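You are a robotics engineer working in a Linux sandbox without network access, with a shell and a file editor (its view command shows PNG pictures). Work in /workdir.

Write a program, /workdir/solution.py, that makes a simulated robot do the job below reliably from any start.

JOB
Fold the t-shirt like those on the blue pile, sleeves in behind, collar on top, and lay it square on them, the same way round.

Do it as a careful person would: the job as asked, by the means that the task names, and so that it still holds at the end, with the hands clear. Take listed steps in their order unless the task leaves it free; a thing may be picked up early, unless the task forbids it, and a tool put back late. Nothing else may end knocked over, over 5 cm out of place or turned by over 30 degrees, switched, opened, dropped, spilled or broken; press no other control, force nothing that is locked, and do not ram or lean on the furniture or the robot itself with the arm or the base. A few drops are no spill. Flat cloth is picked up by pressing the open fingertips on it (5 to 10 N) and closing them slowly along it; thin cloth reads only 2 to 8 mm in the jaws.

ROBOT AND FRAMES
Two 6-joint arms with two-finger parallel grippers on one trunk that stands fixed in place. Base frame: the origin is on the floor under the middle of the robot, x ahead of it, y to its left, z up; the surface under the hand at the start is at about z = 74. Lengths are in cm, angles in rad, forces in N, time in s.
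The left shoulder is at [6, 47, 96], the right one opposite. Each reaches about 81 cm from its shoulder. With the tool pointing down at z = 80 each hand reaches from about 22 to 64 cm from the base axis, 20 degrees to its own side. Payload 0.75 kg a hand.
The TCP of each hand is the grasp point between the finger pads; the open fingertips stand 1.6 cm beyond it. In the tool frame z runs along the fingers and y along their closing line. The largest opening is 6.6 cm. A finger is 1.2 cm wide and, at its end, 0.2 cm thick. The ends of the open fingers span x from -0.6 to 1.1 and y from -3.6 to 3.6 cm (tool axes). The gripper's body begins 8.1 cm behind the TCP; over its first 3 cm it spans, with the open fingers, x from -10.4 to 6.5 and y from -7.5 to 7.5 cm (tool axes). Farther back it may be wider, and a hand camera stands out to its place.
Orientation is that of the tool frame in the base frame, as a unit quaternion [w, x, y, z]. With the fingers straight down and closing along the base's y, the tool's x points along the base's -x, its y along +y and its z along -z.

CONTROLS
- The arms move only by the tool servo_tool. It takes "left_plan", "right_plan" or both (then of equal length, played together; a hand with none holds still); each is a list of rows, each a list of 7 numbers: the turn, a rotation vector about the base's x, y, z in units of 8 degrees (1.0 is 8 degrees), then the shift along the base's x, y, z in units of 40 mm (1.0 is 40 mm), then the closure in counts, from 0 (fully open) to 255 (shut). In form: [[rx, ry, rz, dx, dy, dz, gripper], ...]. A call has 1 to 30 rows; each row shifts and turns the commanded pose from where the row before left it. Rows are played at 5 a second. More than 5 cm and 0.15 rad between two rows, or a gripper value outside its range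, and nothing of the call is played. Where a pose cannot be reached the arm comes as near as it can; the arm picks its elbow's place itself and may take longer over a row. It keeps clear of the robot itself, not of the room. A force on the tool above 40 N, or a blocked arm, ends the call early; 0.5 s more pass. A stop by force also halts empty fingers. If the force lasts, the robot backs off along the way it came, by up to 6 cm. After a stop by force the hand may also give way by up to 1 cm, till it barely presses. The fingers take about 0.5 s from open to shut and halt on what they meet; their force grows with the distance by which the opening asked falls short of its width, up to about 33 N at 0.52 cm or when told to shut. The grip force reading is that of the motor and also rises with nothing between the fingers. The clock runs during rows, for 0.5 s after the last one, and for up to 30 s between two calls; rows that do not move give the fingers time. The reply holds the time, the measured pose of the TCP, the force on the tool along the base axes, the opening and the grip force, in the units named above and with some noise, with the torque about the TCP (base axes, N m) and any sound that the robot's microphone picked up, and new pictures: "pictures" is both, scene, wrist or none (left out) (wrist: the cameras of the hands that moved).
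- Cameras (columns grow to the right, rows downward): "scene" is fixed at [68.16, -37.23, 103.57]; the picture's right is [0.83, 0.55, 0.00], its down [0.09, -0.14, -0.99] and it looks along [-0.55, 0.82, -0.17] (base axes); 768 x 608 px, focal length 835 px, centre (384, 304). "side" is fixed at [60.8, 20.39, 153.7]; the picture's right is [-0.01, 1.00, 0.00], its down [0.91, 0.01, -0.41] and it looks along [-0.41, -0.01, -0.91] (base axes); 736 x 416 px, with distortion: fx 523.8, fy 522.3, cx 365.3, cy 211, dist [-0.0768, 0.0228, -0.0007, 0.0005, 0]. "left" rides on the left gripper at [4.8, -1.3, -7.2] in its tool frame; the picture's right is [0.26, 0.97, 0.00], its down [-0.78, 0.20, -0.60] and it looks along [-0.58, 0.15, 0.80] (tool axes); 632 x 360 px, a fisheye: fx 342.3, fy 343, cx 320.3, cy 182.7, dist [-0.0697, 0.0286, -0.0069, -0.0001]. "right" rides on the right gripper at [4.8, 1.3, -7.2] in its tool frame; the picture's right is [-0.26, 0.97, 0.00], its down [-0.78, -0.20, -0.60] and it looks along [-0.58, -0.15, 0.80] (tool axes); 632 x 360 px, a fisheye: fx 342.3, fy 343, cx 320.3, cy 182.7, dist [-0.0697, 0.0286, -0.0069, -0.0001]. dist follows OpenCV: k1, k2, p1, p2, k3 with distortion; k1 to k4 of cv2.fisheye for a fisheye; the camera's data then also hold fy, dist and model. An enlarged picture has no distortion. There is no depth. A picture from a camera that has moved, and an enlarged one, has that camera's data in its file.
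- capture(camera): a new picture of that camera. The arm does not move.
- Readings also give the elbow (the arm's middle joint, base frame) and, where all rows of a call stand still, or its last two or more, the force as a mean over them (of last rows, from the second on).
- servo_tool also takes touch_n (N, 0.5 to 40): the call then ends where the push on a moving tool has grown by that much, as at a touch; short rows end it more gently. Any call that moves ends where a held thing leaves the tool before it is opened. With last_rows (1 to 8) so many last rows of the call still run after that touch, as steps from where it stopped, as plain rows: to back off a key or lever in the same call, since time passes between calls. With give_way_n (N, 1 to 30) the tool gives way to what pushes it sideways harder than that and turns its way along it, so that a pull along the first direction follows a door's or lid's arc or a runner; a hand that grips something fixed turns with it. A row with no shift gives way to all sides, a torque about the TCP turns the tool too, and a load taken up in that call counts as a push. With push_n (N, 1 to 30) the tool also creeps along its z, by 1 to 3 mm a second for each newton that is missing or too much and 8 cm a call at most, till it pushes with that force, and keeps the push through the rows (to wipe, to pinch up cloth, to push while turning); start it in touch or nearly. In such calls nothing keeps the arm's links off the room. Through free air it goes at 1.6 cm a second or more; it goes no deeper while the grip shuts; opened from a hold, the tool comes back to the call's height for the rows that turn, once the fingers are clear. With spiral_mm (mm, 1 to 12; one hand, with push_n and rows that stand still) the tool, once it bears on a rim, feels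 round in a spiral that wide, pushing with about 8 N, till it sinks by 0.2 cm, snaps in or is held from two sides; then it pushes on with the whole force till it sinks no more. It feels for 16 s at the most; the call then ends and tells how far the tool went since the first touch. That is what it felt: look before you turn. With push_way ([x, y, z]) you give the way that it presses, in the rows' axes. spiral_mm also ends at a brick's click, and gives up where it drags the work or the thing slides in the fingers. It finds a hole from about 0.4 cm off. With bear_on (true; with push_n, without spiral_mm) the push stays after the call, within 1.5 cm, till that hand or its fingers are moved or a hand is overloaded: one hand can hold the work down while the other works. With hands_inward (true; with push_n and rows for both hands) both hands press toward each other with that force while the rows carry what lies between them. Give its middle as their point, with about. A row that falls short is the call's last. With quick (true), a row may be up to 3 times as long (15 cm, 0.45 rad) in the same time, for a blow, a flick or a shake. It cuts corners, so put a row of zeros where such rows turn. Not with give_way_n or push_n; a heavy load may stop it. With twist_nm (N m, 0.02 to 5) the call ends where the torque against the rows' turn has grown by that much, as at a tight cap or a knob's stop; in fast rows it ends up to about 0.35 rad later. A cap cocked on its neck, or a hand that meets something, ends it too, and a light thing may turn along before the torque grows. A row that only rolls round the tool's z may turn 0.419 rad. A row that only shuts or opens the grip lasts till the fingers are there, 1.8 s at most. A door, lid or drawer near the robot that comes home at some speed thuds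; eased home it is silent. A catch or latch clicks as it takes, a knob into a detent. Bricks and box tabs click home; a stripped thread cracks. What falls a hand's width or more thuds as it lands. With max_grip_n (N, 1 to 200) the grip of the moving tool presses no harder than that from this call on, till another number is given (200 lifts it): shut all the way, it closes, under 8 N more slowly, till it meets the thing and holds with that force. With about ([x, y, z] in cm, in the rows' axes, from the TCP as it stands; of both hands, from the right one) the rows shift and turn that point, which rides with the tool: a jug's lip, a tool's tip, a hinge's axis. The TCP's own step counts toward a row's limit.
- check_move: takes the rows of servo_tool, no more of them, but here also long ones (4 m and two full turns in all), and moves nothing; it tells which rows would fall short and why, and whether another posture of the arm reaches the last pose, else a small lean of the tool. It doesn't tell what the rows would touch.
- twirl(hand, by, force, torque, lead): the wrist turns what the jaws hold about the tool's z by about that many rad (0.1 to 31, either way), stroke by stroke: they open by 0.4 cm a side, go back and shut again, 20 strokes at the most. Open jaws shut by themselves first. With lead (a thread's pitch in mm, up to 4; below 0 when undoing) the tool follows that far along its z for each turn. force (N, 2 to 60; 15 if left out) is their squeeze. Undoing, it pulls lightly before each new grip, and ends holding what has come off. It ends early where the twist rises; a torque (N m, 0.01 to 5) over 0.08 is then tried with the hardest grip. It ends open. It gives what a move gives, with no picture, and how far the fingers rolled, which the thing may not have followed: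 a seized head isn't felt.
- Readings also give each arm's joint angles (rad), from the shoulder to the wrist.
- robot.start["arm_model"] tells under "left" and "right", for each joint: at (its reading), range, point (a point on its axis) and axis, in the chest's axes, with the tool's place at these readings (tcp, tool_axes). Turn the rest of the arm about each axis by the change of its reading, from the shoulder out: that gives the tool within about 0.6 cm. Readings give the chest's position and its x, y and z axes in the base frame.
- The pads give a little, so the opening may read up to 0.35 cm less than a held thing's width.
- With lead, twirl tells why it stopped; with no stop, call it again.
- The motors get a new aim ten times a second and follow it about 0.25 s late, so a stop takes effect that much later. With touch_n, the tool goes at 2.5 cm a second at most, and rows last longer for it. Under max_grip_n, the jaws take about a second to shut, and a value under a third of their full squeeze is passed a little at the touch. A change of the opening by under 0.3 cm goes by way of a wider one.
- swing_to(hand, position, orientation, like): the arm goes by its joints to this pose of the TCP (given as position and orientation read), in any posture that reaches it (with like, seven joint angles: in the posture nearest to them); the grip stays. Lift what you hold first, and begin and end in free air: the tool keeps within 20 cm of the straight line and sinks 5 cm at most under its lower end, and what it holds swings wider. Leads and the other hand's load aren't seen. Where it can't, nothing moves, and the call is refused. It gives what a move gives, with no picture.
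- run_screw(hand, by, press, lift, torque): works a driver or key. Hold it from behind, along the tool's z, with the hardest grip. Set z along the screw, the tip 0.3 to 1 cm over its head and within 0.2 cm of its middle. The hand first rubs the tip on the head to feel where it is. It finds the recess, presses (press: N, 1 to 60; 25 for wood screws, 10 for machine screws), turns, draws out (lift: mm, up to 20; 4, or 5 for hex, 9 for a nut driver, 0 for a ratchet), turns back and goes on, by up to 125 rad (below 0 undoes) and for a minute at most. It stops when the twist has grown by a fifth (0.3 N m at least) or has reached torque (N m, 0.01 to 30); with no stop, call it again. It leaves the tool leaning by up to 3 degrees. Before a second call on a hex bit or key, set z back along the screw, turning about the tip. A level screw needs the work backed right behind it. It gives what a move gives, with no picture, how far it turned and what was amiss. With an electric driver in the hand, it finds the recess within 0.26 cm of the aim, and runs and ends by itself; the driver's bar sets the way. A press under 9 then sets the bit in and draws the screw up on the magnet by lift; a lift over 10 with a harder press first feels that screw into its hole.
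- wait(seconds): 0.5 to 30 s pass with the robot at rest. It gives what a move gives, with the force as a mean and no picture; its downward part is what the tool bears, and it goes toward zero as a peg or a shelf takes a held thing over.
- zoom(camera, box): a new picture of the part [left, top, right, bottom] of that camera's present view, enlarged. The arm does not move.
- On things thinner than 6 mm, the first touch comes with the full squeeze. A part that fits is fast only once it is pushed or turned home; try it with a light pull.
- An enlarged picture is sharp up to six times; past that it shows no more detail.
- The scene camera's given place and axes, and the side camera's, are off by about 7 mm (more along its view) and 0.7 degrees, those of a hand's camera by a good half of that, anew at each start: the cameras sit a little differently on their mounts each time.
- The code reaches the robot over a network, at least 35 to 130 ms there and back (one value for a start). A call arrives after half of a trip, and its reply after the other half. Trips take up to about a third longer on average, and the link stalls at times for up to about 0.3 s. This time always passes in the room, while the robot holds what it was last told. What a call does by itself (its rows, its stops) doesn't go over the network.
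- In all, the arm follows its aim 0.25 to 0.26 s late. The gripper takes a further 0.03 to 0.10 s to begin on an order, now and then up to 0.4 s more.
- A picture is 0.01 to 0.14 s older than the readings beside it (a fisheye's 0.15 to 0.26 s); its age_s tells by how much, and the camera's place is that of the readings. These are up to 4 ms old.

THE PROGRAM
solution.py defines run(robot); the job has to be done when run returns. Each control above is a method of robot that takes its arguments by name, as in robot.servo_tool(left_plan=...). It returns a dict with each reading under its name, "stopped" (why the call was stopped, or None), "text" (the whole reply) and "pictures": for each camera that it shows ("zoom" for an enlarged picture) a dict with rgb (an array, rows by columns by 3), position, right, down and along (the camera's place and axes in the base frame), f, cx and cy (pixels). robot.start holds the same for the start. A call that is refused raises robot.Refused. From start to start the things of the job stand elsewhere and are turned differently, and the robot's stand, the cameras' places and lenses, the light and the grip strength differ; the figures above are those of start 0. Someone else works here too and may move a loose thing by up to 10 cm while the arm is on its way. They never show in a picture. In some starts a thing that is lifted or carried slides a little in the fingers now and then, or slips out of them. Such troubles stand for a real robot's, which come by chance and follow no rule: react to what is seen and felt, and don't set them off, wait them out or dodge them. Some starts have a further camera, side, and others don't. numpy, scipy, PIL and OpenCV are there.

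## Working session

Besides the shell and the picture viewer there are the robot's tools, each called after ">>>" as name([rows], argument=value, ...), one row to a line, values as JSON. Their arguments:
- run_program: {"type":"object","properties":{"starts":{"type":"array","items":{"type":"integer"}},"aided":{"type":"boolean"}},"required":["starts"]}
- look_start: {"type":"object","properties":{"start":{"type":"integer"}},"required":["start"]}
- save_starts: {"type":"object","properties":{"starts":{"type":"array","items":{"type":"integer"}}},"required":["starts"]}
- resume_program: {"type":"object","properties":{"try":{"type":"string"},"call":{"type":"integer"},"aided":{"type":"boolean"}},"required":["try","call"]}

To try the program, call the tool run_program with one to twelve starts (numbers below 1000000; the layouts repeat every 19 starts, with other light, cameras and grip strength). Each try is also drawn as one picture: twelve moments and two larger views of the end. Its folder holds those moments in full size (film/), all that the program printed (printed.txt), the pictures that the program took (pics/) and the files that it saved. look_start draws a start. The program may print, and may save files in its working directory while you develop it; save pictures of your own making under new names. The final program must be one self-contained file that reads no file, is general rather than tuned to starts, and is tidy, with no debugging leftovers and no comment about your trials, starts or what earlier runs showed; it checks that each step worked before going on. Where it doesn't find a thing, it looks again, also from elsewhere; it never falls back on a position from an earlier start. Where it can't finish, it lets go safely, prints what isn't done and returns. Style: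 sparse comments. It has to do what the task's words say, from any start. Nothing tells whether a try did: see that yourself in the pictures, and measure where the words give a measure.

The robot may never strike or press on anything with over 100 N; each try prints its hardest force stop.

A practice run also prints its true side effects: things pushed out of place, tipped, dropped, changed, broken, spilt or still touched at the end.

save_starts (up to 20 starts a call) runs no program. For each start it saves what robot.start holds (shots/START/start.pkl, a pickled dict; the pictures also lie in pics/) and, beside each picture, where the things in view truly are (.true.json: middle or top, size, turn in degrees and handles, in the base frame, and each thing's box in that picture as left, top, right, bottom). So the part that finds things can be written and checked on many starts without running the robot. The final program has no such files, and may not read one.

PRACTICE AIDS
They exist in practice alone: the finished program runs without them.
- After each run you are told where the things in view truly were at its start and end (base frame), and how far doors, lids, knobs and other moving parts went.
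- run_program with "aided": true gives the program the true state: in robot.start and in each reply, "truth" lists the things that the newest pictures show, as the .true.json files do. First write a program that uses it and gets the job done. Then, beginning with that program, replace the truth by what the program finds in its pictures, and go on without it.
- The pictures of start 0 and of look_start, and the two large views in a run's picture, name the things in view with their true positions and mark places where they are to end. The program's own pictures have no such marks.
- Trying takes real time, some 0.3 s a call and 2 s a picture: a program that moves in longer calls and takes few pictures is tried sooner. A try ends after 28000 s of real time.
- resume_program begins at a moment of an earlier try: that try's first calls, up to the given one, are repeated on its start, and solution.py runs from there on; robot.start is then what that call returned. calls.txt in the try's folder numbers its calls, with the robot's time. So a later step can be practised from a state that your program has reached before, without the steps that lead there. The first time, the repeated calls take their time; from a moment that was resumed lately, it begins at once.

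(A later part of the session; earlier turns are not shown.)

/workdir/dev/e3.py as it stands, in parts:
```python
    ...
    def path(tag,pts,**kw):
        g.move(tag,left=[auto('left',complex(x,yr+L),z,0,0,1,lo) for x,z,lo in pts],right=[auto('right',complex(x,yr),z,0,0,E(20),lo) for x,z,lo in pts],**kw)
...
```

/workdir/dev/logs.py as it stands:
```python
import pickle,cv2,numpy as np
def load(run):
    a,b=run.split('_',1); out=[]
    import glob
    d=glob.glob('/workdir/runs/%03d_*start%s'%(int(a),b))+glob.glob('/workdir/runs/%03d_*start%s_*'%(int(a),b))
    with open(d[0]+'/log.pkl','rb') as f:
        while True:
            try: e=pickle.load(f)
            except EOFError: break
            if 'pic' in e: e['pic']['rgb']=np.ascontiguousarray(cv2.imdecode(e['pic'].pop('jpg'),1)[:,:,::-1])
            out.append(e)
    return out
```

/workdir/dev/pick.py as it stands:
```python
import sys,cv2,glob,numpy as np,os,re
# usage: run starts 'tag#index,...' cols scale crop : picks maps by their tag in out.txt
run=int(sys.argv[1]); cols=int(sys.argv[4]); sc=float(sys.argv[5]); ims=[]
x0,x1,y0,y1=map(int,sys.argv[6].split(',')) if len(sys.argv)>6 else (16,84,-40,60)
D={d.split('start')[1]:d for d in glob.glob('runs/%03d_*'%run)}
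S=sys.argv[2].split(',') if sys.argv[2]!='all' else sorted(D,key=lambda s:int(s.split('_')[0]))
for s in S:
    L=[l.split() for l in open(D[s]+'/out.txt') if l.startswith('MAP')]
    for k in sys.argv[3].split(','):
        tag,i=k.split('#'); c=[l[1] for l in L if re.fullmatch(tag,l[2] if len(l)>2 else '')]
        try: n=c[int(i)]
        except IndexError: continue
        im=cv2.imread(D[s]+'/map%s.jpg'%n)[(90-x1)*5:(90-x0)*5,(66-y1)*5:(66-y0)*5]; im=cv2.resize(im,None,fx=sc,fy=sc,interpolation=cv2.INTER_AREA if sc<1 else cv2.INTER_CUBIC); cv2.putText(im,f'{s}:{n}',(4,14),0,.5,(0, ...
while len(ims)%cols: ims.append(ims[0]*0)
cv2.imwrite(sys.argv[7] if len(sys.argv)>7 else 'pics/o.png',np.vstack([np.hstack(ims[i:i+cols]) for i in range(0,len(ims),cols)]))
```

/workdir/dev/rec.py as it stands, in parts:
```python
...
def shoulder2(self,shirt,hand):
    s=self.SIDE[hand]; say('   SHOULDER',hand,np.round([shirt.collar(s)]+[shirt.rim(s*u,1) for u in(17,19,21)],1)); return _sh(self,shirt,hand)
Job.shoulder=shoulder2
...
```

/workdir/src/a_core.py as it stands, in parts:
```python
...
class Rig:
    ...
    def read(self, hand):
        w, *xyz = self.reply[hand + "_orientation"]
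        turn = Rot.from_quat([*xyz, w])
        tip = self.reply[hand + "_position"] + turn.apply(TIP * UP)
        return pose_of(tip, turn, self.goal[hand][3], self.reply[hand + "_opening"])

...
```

View /workdir/pics/o.png

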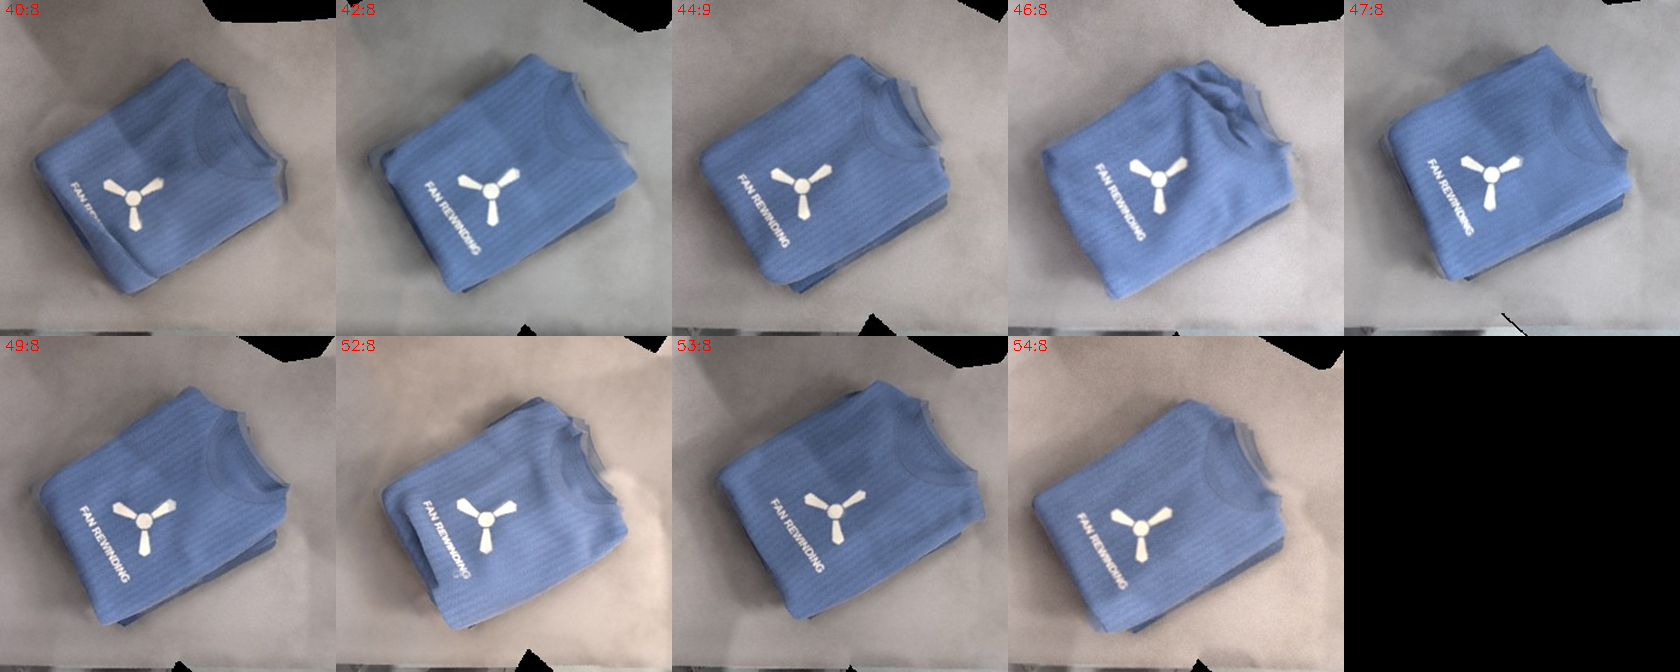

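View /workdir/pics/o2.png

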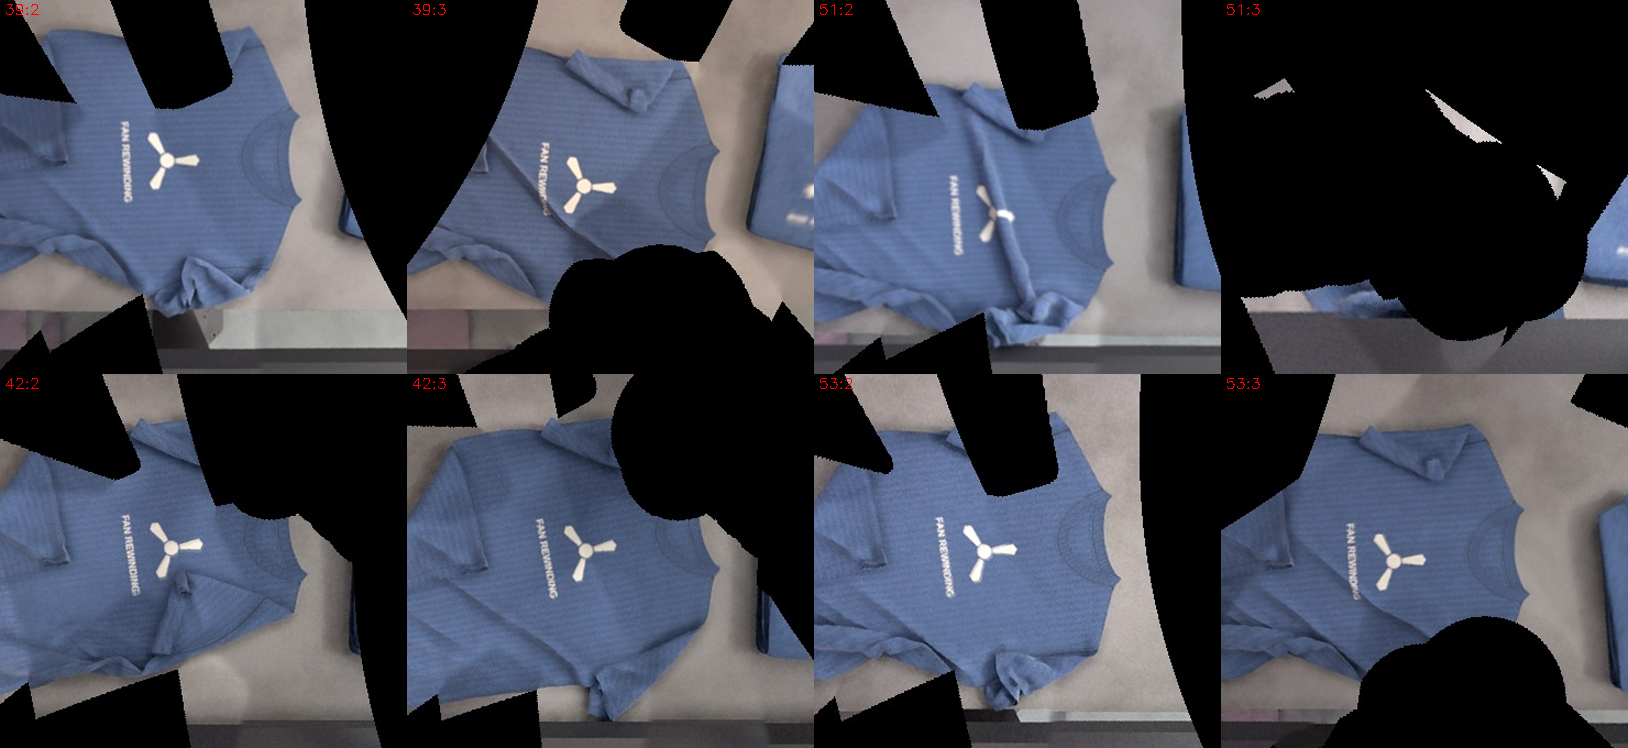

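```bash
cd /workdir && python dev/pick.py 13 all 'shirt#0' 5 1.1 18,68,-8,54 pics/o.png; cat > dev/crop.py <<'E'
import sys,cv2,numpy as np
sys.path.insert(0,'dev')
from logs import load
# usage: runs tag cam slice centre(x,y,z) radius_cm cols px out
runs,tag,cam,sl,c,R,cols,px,out=sys.argv[1:]; c=np.array(eval(c)); R=float(R); cols=int(cols); px=int(px); ims=[]
for run in runs.split(','):
    es=[e for e in load(run) if e['cam']==cam and tag in e['tag']]
    for e in eval('es[%s]'%sl):
        p=e['pic']; x,y,z=((c-p['position'])@np.array(p[n]) for n in('right','down','along')); u,v,r=p['f']*x/z+p['cx'],p['f']*y/z+p['cy'],p['f']*R/z
        k=px/2/r; im=cv2.warpAffine(p['rgb'][:,:,::-1],np.array([[k,0,px/2-k*u],[0,k,px/2-k*v]]),(px,px),flags=cv2.INTER_CUBIC)
        im=np.clip(im*1.45,0,255).astype(np.uint8); cv2.putText(im,f"{run} {e['n']}",(4,14),0,.5,(0,255,255),1); ims.append(im)
while len(ims)%cols: ims.append(ims[0]*0)
cv2.imwrite(out,np.vstack([np.hstack(ims[i:i+cols]) for i in range(0,len(ims),cols)]))
E
python dev/crop.py 13_44,13_53 drape_sides scene :6 46,-24,92 34 6 290 pics/o2.png
```

```text
(no output)
```

View /workdir/pics/o.png

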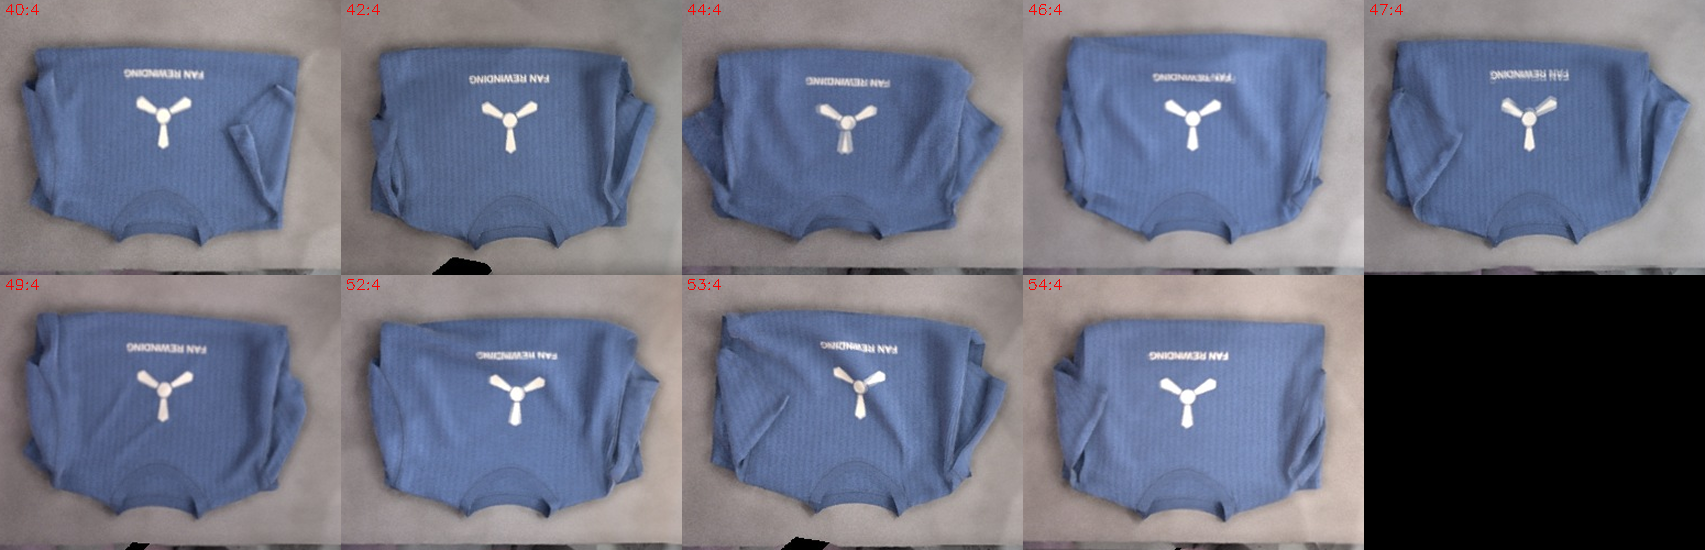

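View /workdir/pics/o2.png

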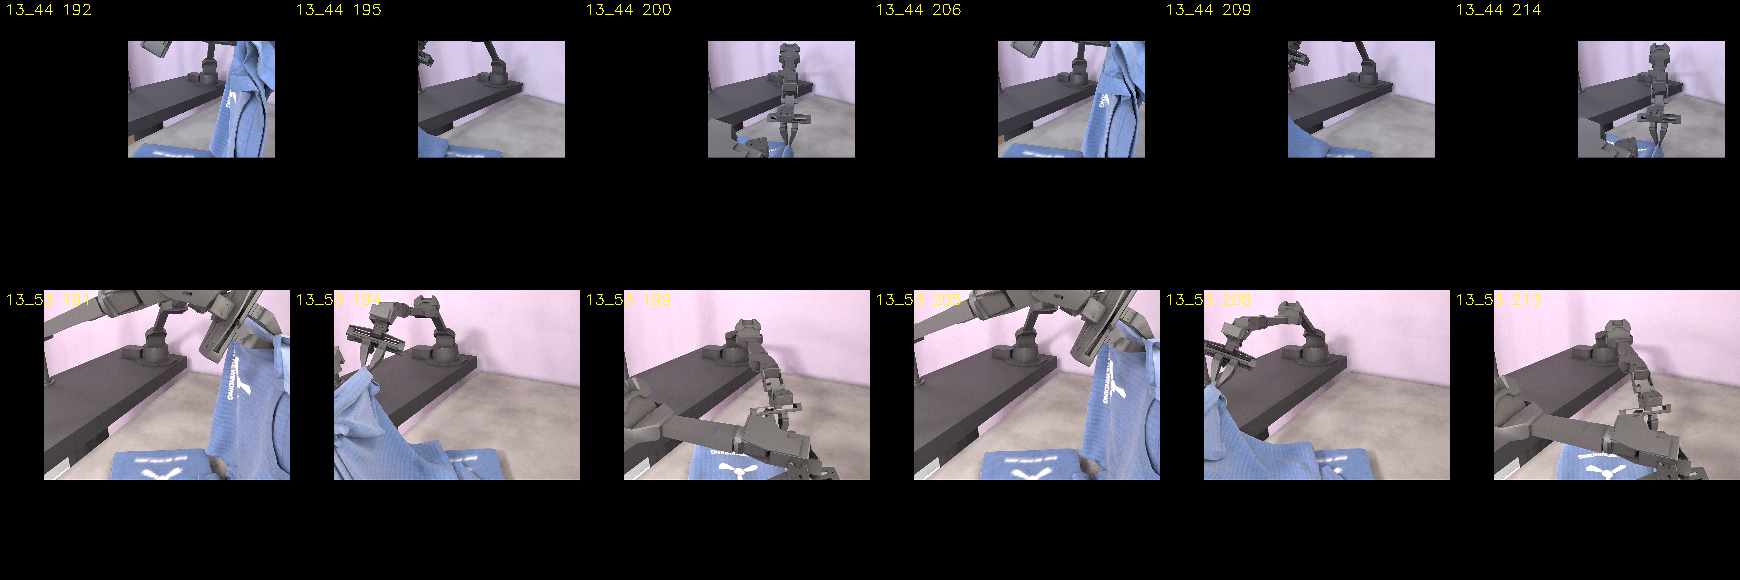

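```bash
cd /workdir && python dev/crop.py 13_40,13_42,13_49,13_54,13_44,13_47,13_46,13_52,13_53,13_45 drape_across side 3::4 43,24,75 33 8 220 pics/o.png
```

```text
(no output)
```

View /workdir/pics/o.png

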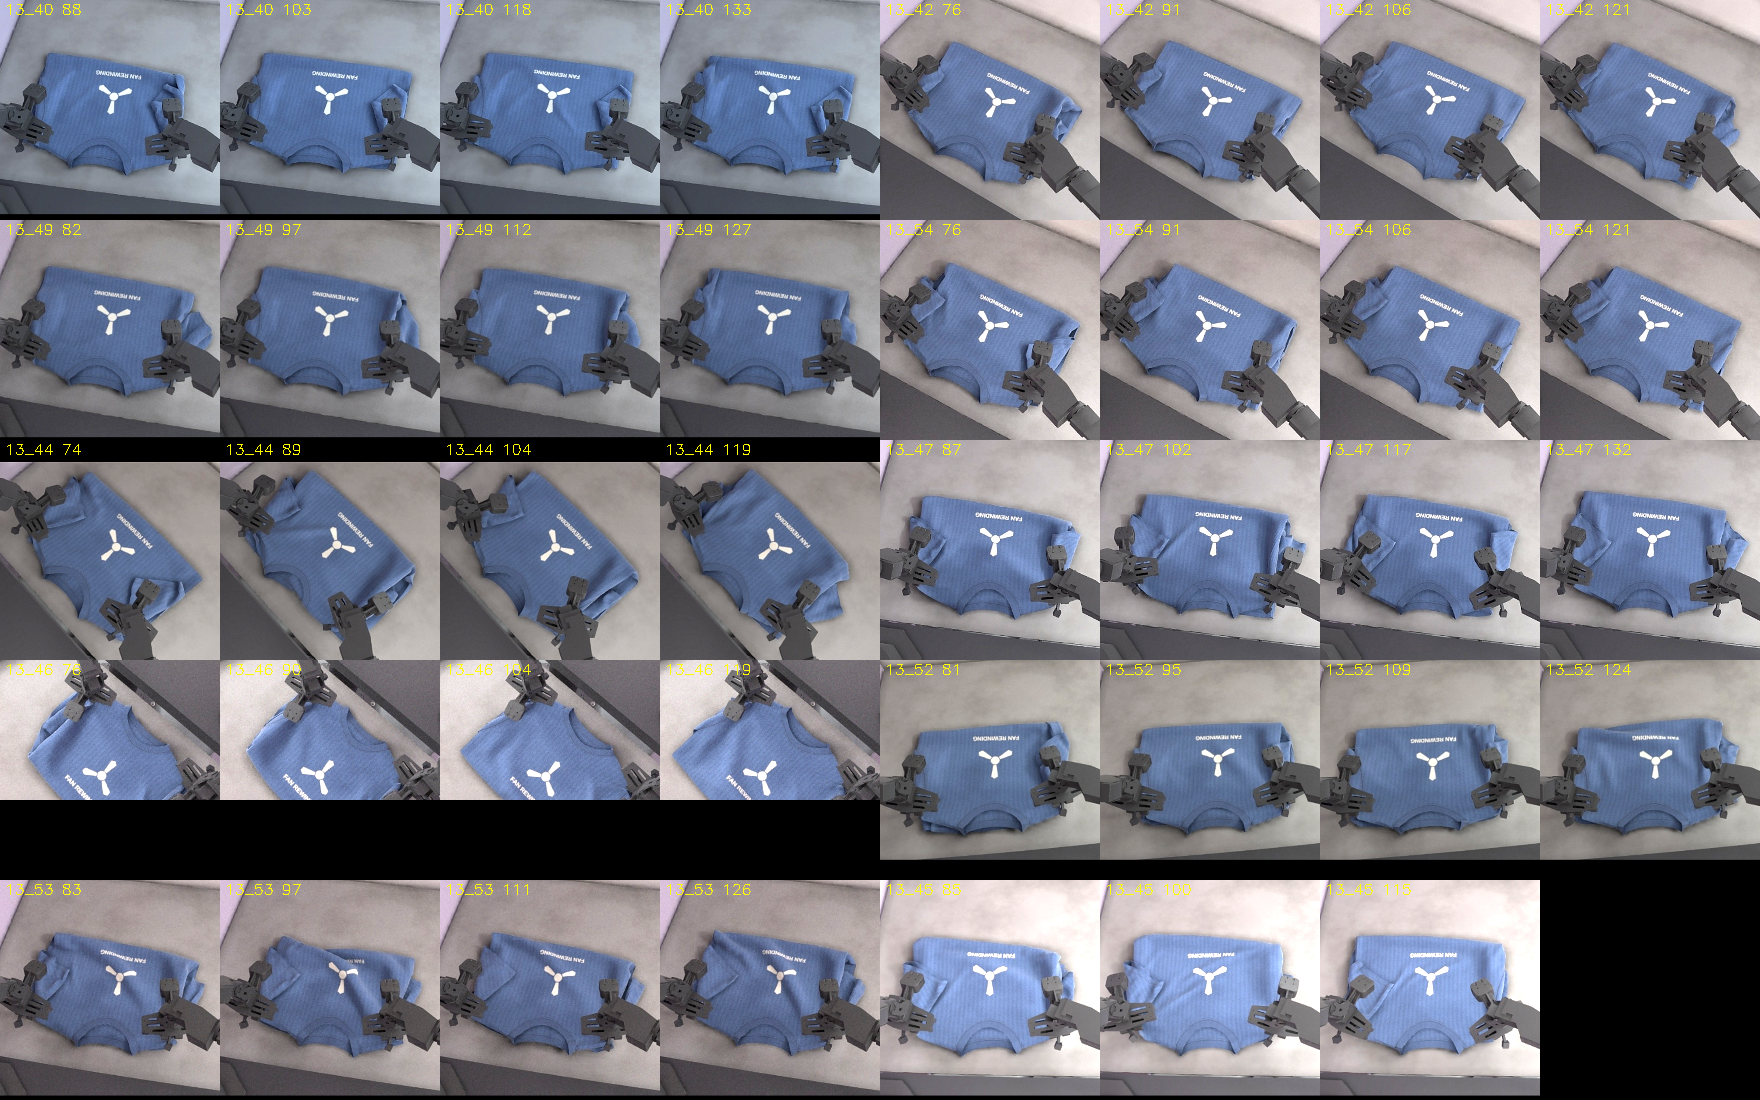

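```bash
cd /workdir && python dev/crop.py 13_40,13_52,13_54,13_42,13_49,13_53 drape_sides side -3: 44,-22,88 34 6 290 pics/o.png; python - <<'E'
import sys; sys.path.insert(0,'dev')
from logs import load
import cv2,numpy as np
ims=[]
for r in '40 52 54 46 42 49 47'.split():
    es=[e for e in load('13_'+r) if e['cam']=='scene' and 'fold_sides' in e['tag']]
    for e in (es[1],es[-3],es[-2]):
        im=cv2.resize(np.clip(e['pic']['rgb'][:,:,::-1]*1.3,0,255).astype(np.uint8),(290,200),interpolation=cv2.INTER_AREA); cv2.putText(im,r,(4,14),0,.5,(0,255,255),1); ims.append(im)
while len(ims)%6: ims.append(ims[0]*0)
cv2.imwrite('pics/o2.png',np.vstack([np.hstack(ims[i:i+6]) for i in range(0,len(ims),6)]))
E
```

```text
(no output)
```

View /workdir/pics/o.png

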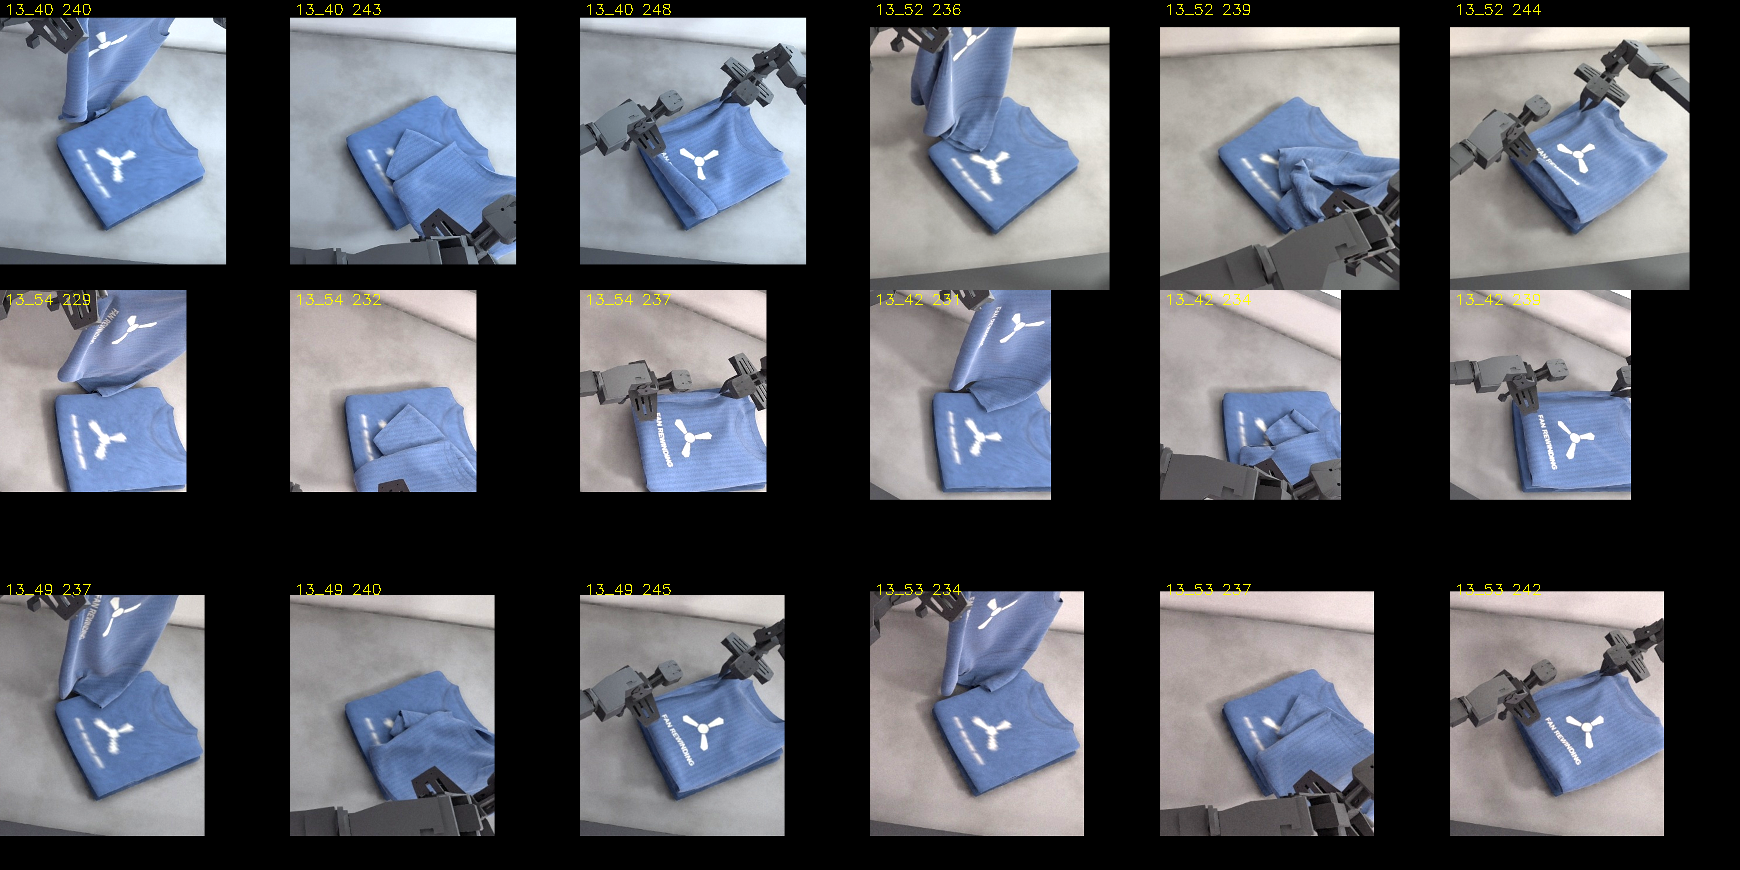

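View /workdir/pics/o2.png

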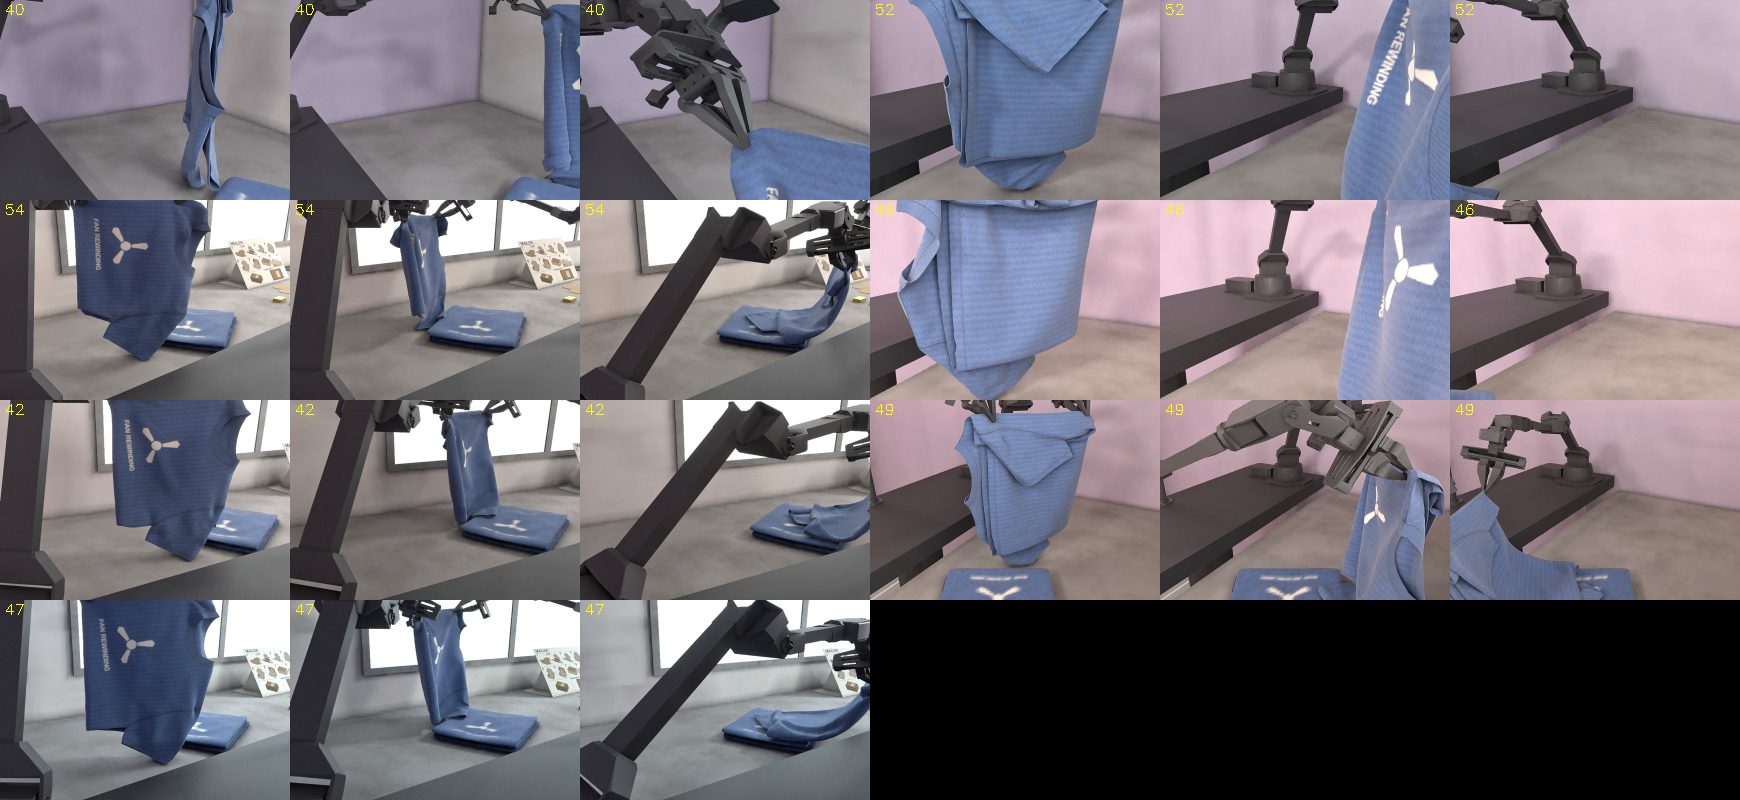

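```bash
cd /workdir && python - <<'E'
import sys; sys.path.insert(0,'dev')
from logs import load
import cv2,numpy as np
ims=[]
for r in '45 47 52 42 49 53 40 44 46 54'.split():
    L=load('13_'+r)
    es=[e for e in L if e['cam']=='side' and 'drape_across' in e['tag']]
    o=[]
    for e in es[1::4]:
        t=[t for t in e['truth'] if 'work' in t['name']]
        if t: o.append(' '.join('(%.0f,%.0f,%.0f)'%(p[0],p[1],p[2]-74) for p in t[0]['own_corners'][:2]))
    print(r,' | '.join(o))
    es=[e for e in L if e['cam']=='scene' and 'drape_across' in e['tag']]
    if len(ims)<12:
      for e in (es[1],es[5]):
        im=cv2.resize(np.clip(e['pic']['rgb'][:,:,::-1]*1.3,0,255).astype(np.uint8),(290,220),interpolation=cv2.INTER_AREA); cv2.putText(im,r,(4,14),0,.5,(0,255,255),1); ims.append(im)
cv2.imwrite('pics/o2.png',np.vstack([np.hstack(ims[i:i+6]) for i in range(0,len(ims),6)]))
E
grep -h 'open_sleeve.shut' runs/01[123]_*/out.txt | sed 's/.*p=\[ *[^ ]* *[^ ]* *\([^ ]*\) *\] .*op=/\1:/' | sort | tr '\n' ' '; echo; for d in runs/013_*; do echo "${d#*start} $(grep 'SHOULDER' $d/out.txt | tr -s ' ' | sed 's/SHOULDER//' | tr '\n' ' ') $(grep 'take.pinch.shut' $d/out.txt | sed 's/.* \([lr]\) p=.*op=/\1/' | tr '\n' ' ')"; done
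```

```text
45 (31,10,2) (27,52,9) | (25,9,2) (23,52,8) | (26,8,3) (25,50,8) | (24,11,1) (26,49,8)
47 (36,9,2) (24,49,6) | (25,6,2) (28,50,5) | (25,7,1) (31,46,6) | (24,8,1) (29,51,6)
52 (31,12,5) (25,43,1) | (32,2,5) (31,44,2) | (30,2,4) (31,45,2) | (26,3,4) (27,46,2)
42 (24,2,4) (23,48,6) | (29,5,3) (22,51,6) | (28,4,3) (22,50,6) | (25,3,3) (24,49,6)
49 (29,7,4) (27,50,7) | (26,9,3) (31,48,7) | (24,7,4) (30,47,7) | (24,6,3) (31,46,6)
53 (28,3,4) (22,48,5) | (30,2,3) (32,48,5) | (30,4,3) (34,48,5) | (24,4,3) (30,48,5)
40 (31,8,3) (28,50,5) | (28,7,3) (30,48,4) | (26,6,2) (30,47,4) | (29,6,2) (30,48,4)
44 (32,1,3) (30,47,3) | (23,1,4) (24,46,3) | (24,3,4) (25,47,3) | (27,3,4) (25,47,3)
46 (23,1,4) (28,44,3) | (28,2,3) (33,46,4) | (30,3,3) (32,48,4) | (27,2,3) (30,46,4)
54 (24,4,3) (28,46,5) | (27,5,3) (28,48,5) | (28,4,3) (24,47,5) | (28,3,3) (24,47,5)
0.6:0.24 0.7:0.22 0.7:0.23 0.8:0.23 0.8:0.24 0.8:0.24 0.8:0.31 0.9:0.22 0.9:0.23 0.9:0.25 1.1:0.26 1.1:0.26 1.1:0.3 1.2:0.25 1.3:0.23 1.3:0.24 1.3:0.25 1.3:0.26 1.3:0.26 1.3:0.28 1.5:0.24 1.6:0.25 1.6:0.26 1.:0.26 
39   left [23.6 -8.2j 19.5-17.j 18.6-19.j 17.3-21.j ]  l0.37 
40   left [23.3 -8.2j 19.1-17.j 18.3-19.j 17.5-21.j ]   right [24.1 +5.9j 20.4+17.j 19.6+19.j 18.8+21.j ]  l0.35 r0.21 r0.21 r0.24 
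42   right [23.9 +7.6j 19.6+17.j 18.9+19.j 17.9+21.j ]   left [22.9 -7.6j 18.5-17.j 16.3-19.j 14.1-21.j ]  r0.3 l0.32 
44   left [23.6 -8.2j 19.5-17.j 17.1-19.j 15.1-21.j ]   right [24. +5.6j 20.1+17.j 19.5+19.j 5.7+21.j ]  l0.26 r0.26 
45   right [23.7 +7.4j 19.5+17.j 18.7+19.j 17.8+21.j ]   left [22.7 -7.6j 18.7-17.j 16.8-19.j 14.3-21.j ]  r0.23 r0.26 l0.26 
46   left [23.2 -8.j 19.2-17.j 18.5-19.j 17.5-21.j]   right [23.8 +6.5j 19.9+17.j 19.3+19.j 18.4+21.j ]  l0.24 r0.29 
47   right [23.7 +7.3j 19.4+17.j 18.5+19.j 17.7+21.j ]   left [22.8 -8.2j 18.8-17.j 17.4-19.j 14.7-21.j ]  r0.23 r0.26 l0.23 l0.26 
49   right [23.8 +7.4j 19.6+17.j 18.6+19.j 17.7+21.j ]   left [22.8 -7.9j 18.7-17.j 17.7-19.j 16.4-21.j ]  r0.29 l0.31 
51   left [31.9 -3.9j 19.2-17.j 17.2-19.j 15.4-21.j ]  l0.39 
52   right [23.6 +7.3j 19.3+17.j 18.5+19.j 17.4+21.j ]   left [23. -8.1j 19.1-17.j 18.3-19.j 17.5-21.j ]  r0.21 r0.32 l0.49 
53   left [23.3 -8.1j 19.2-17.j 18.3-19.j 17.6-21.j ]   right [23.8 +7.7j 19.8+17.j 19.1+19.j 18.3+21.j ]  l0.0 l0.21 l0.23 r0.3 
54   left [22.8 -8.1j 18.7-17.j 17.3-19.j 14.8-21.j ]   right [23.7 +6.2j 20.1+17.j 19.3+19.j 18.7+21.j ]  l0.32 r0.29 
```

View /workdir/pics/o2.png

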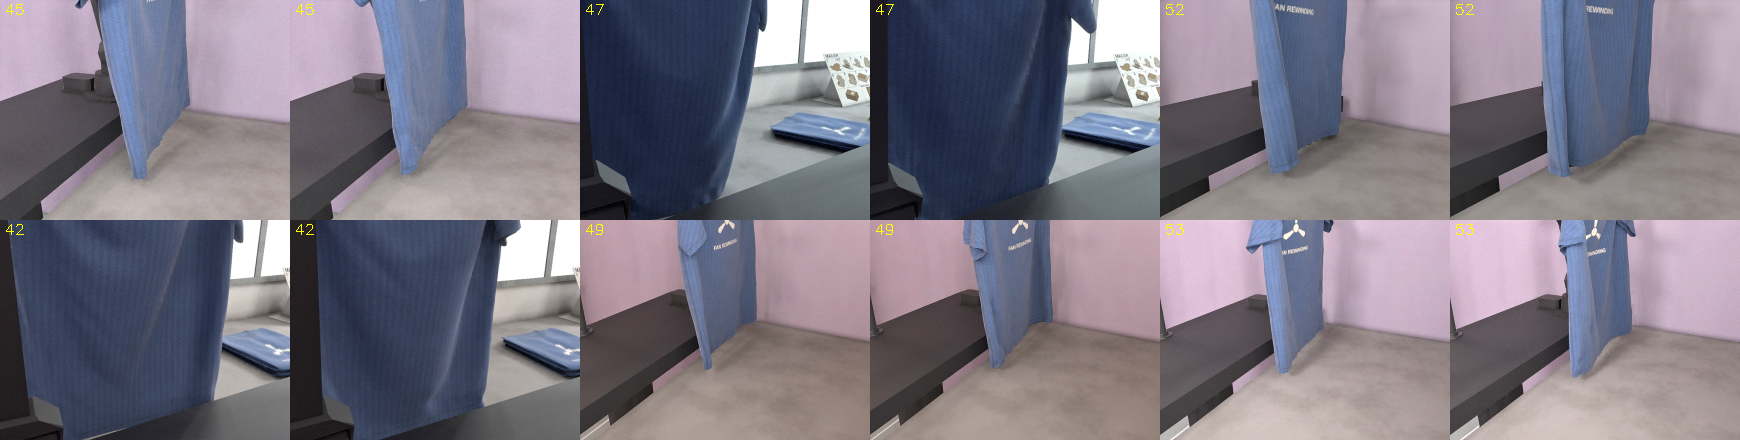

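```bash
cd /workdir && python - <<'E'
import cv2,glob,numpy as np,re
ims=[]
for d in sorted(glob.glob('runs/013_*')):
    L=open(d+'/out.txt').read().split('\n'); i=[k for k,l in enumerate(L) if 'open_sleeve.rise' in l][0]
    n=[l.split()[1] for l in L[i:] if l.startswith('MAP')][0]; s=[l for l in L[i:] if 'seen' in l][0]
    e=complex(re.search(r'\((.*)\)',s).group(1)); up=np.exp(1j*np.radians(float(s.split()[-1])))
    if up.imag>0: up=-up; e=45.4+5.9j
    p=[l for l in L[:i] if 'open_sleeve t=' in l][-1]; xy=[float(v) for v in re.search(r'p=\[(.*?)\]',p).group(1).split()]
    im=cv2.imread(d+'/map%s.jpg'%n)
    a,l=np.meshgrid(np.arange(-12,28,1/7),np.arange(0,-38,-1/7)); w=e+(a+1j*l)*up
    o=cv2.remap(im,np.float32((66-w.imag)*5),np.float32((90-w.real)*5),cv2.INTER_CUBIC)
    r=(complex(*xy[:2])-e)/up; cv2.circle(o,(int((r.real+12)*7),int(-r.imag*7)),4,(0,0,255),1)
    cv2.line(o,(0,int(19.5*7)),(280,int(19.5*7)),(0,255,255),1)
    cv2.putText(o,d[-2:],(4,14),0,.5,(0,0,255),1); ims.append(o)
cv2.imwrite('pics/o.png',np.vstack([np.hstack(ims[i:i+6]) for i in range(0,len(ims),6)]))
E
```

```text
(no output)
```

View /workdir/pics/o.png

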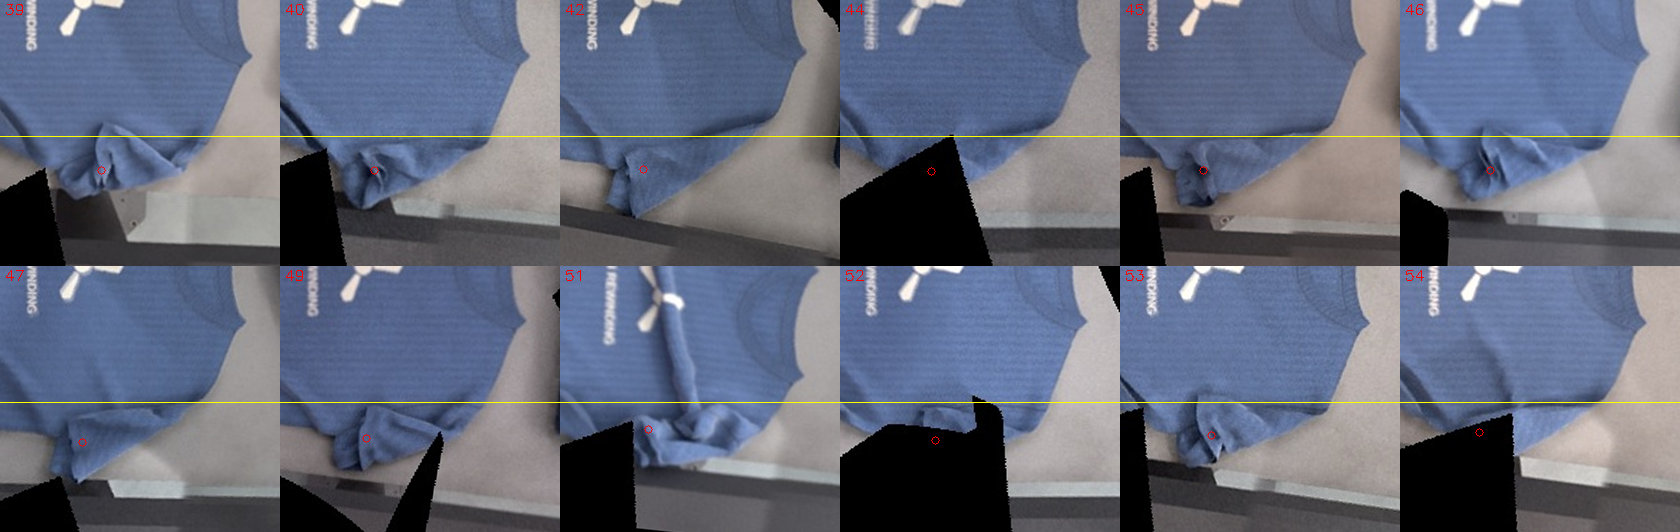

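```bash
cd /workdir && grep -v '^    [TP]' runs/013_start45/out.txt | tail -10 | cut -c1-150; for d in runs/012_* runs/013_*; do grep HALF $d/out.txt | tail -1 | python -c "
import sys,re,numpy as np
for l in sys.stdin:
    b,s=map(float,re.search(r'below (\S+) skew (\S+)',l).groups()); h=[complex(x.replace(' ','')) for x in re.findall(r'-?[\d.]+ *[+-] *[\d.]+j',l.split('hems')[1])]
    at=h[0]+(h[1]-h[0])*max(0,(h[0].imag-14))/(h[0]-h[1]).imag; pred=42.7-2*(b+14*np.radians(s/2))-1.8
    print('${d#*start}',b,s,'corner',h[0],'hem@14 %.1f pred %.1f d %.1f'%(at.real,pred,at.real-pred))"; done; python - <<'E'
import sys; sys.path.insert(0,'dev')
from logs import load
import cv2,numpy as np
L=[e for e in load('12_23') if e['cam'] in('left','right')][-12:]
ims=[]
for e in L:
    im=cv2.resize(np.clip(e['pic']['rgb'][:,:,::-1]*1.3,0,255).astype(np.uint8),(316,180),interpolation=cv2.INTER_AREA); cv2.putText(im,e['cam']+' '+e['tag'],(4,14),0,.5,(0,255,255),1); ims.append(im)
cv2.imwrite('pics/o2.png',np.vstack([np.hstack(ims[i:i+4]) for i in range(0,8,4)]))
E
```

```text
111 fold_across.drape_across.carry t=130/2262 r p=[31.2  4.3  1.3] yaw=31 ln=3 err=[-0.  -0.1  0.3] F=[2. 4. 1.] op=0.23
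   NOTE A 115 s3 dr7 t30 n(-5.1,-0.9) | (20.4,17.5) (-10.0,20.6) (-12.4,-25.8) (14.5,-26.2) neck (22.2,0.0) top 4.9 own (20.4,17.5) (12.0,-25.6) (6.1,
116 fold_across.drape_across.carry t=132/2293 l p=[28.5 47.3 18.5] yaw=-29 ln=8 err=[-0.6 -0.4 -0.1] F=[ 2. -1. -3.] op=0.26
116 fold_across.drape_across.carry t=132/2293 r p=[29.4  8.4 16.3] yaw=30 ln=8 err=[ 0.1  0.  -1.8] F=[-0. -0. -4.] op=0.23
120 fold_across.drape_across.carry t=140/2384 l p=[22.9 45.1 64.3] yaw=-15 ln=44 err=[-0.  -0.1  0.3] F=[ 0. -0. -4.] op=0.23
120 fold_across.drape_across.carry t=140/2384 r p=[23.9  6.1 62.1] yaw=12 ln=67 err=[ 0.4  1.5 -1.3] F=[ 4. 13. 18.] op=0.2
123 fold_across.drape_across.carry t=141/2400 l p=[24.1 45.1 59.3] yaw=-16 ln=33 err=[ 0.2 -0.1  0.2] F=[2. 0. 2.] op=0.23
123 fold_across.drape_across.carry t=141/2400 r p=[24.6  6.2 58.4] yaw=12 ln=60 err=[0. 0. 0.] F=[ 6. 15. 21.] op=0.2
   STOP None ['right hand out of reach, approached as far as the arm can: row 2 (row 2: joint 3 at its end (1 is at the shoulder); short by 1.9 cm and
   TROUBLE fold_across.drape_across.carry._t ('a move was cut short: out of reach',)
20 10.9 -4.7 corner (16.3+18.3j) hem@14 16.3 pred 20.2 d -3.9
22 11.6 -1.3 corner (16.7+21.5j) hem@14 17.0 pred 18.0 d -1.1
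23 13.1 -7.5 corner (12.4+16.3j) hem@14 12.3 pred 16.5 d -4.2
25 8.4 2.0 corner (13.3-12j) hem@14 13.3 pred 23.6 d -10.3
26 11.2 -8.4 corner (16+11.2j) hem@14 16.0 pred 20.6 d -4.6
28 11.4 -7.4 corner (19.5+13.7j) hem@14 19.5 pred 19.9 d -0.4
29 13.1 -9.7 corner (18.4+17j) hem@14 17.9 pred 17.1 d 0.8
30 13.3 -8.4 corner (14.6+15.3j) hem@14 14.3 pred 16.4 d -2.0
32 11.0 -1.4 corner (18.8+22.1j) hem@14 18.2 pred 19.2 d -1.1
34 10.9 -6.1 corner (14.5+15.3j) hem@14 14.6 pred 20.6 d -6.0
35 11.6 -8.3 corner (18+18.7j) hem@14 16.9 pred 19.7 d -2.8
37 10.3 -6.9 corner (21.2+17.9j) hem@14 21.0 pred 22.0 d -1.0
40 12.0 -1.0 corner (19.9+22j) hem@14 19.3 pred 17.1 d 2.2
42 13.3 -3.3 corner (19+18.9j) hem@14 18.6 pred 15.1 d 3.5
44 13.3 0.3 corner (17.5+19.6j) hem@14 17.5 pred 14.2 d 3.3
46 15.1 2.7 corner (12+24.2j) hem@14 12.2 pred 10.0 d 2.2
47 13.6 -4.9 corner (18+18j) hem@14 17.6 pred 14.9 d 2.7
49 13.4 -0.7 corner (17.2+21.1j) hem@14 16.7 pred 14.3 d 2.4
52 14.0 4.6 corner (14.5+23.1j) hem@14 15.1 pred 11.8 d 3.3
53 13.4 -3.0 corner (15.1+20.3j) hem@14 15.0 pred 14.8 d 0.2
54 13.7 0.3 corner (16.4+23.2j) hem@14 16.3 pred 13.4 d 2.9
```

View /workdir/pics/o2.png

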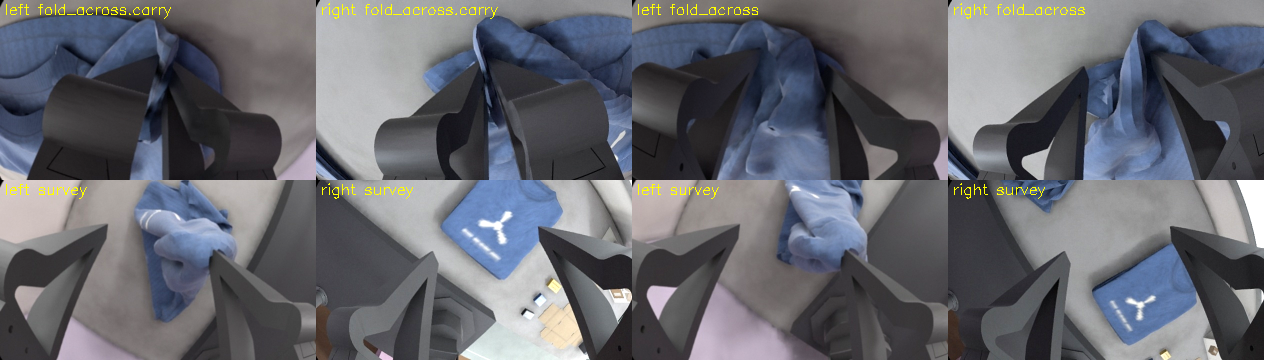

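```bash
cd /workdir && cat > dev/moved.py <<'E'
import pickle,glob,numpy as np,sys
n=0
for d in sorted(sum([glob.glob('runs/%03d_*'%int(r)) for r in sys.argv[1:]],[])):
    try: f=open(d+'/log.pkl','rb')
    except FileNotFoundError: continue
    first={}; out={}; touched=set(); n+=1
    while True:
        try: e=pickle.load(f)
        except EOFError: break
        tag=e.get('tag','')
        if 'stroke' in tag: touched.add('folded blue t-shirt')
        for t in e.get('truth') or []:
            c=t.get('centre') or t.get('top')
            if c is None or t['name'] in touched: continue
            L=first.setdefault(t['name'],[])
            if not any(np.linalg.norm(np.subtract(c,p))<1.2 for p,_ in L): L.append((c,tag))
        if 'shut' in tag or 'press' in tag: touched.add('blue work t-shirt')
    odd={k:v for k,v in first.items() if len(v)>(2 if k=='folded blue t-shirt' else 1) and 'blue' in k}
    if odd: print(d,odd)
print(n,{k:len(v) for k,v in first.items()})
E
python dev/moved.py 7 8 9 10 11 12 13 | cut -c1-400
```

```text
runs/009_start13 {'folded blue t-shirt': [([45.2, -43.3, 76.9], 'learn'), ([45.8, -44.3, 74.9], 'learn'), ([46.7, -40.4, 76.9], 'slide.look_at_pile.survey'), ([42.9, -42.7, 76.9], 'slide.look_at_pile.survey')]}
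runs/009_start3 {'folded blue t-shirt': [([42.6, -43.8, 76.9], 'learn'), ([43.0, -44.9, 74.9], 'learn'), ([43.2, -41.2, 76.9], 'slide.look_at_pile.survey')]}
runs/009_start5 {'folded blue t-shirt': [([44.9, -42.0, 76.9], 'learn'), ([44.9, -42.3, 74.9], 'learn'), ([45.3, -39.8, 76.9], 'slide.look_at_pile.survey')]}
61 {'blue work t-shirt': 1, 'folded blue t-shirt': 2, 'yellow carton': 1}
```

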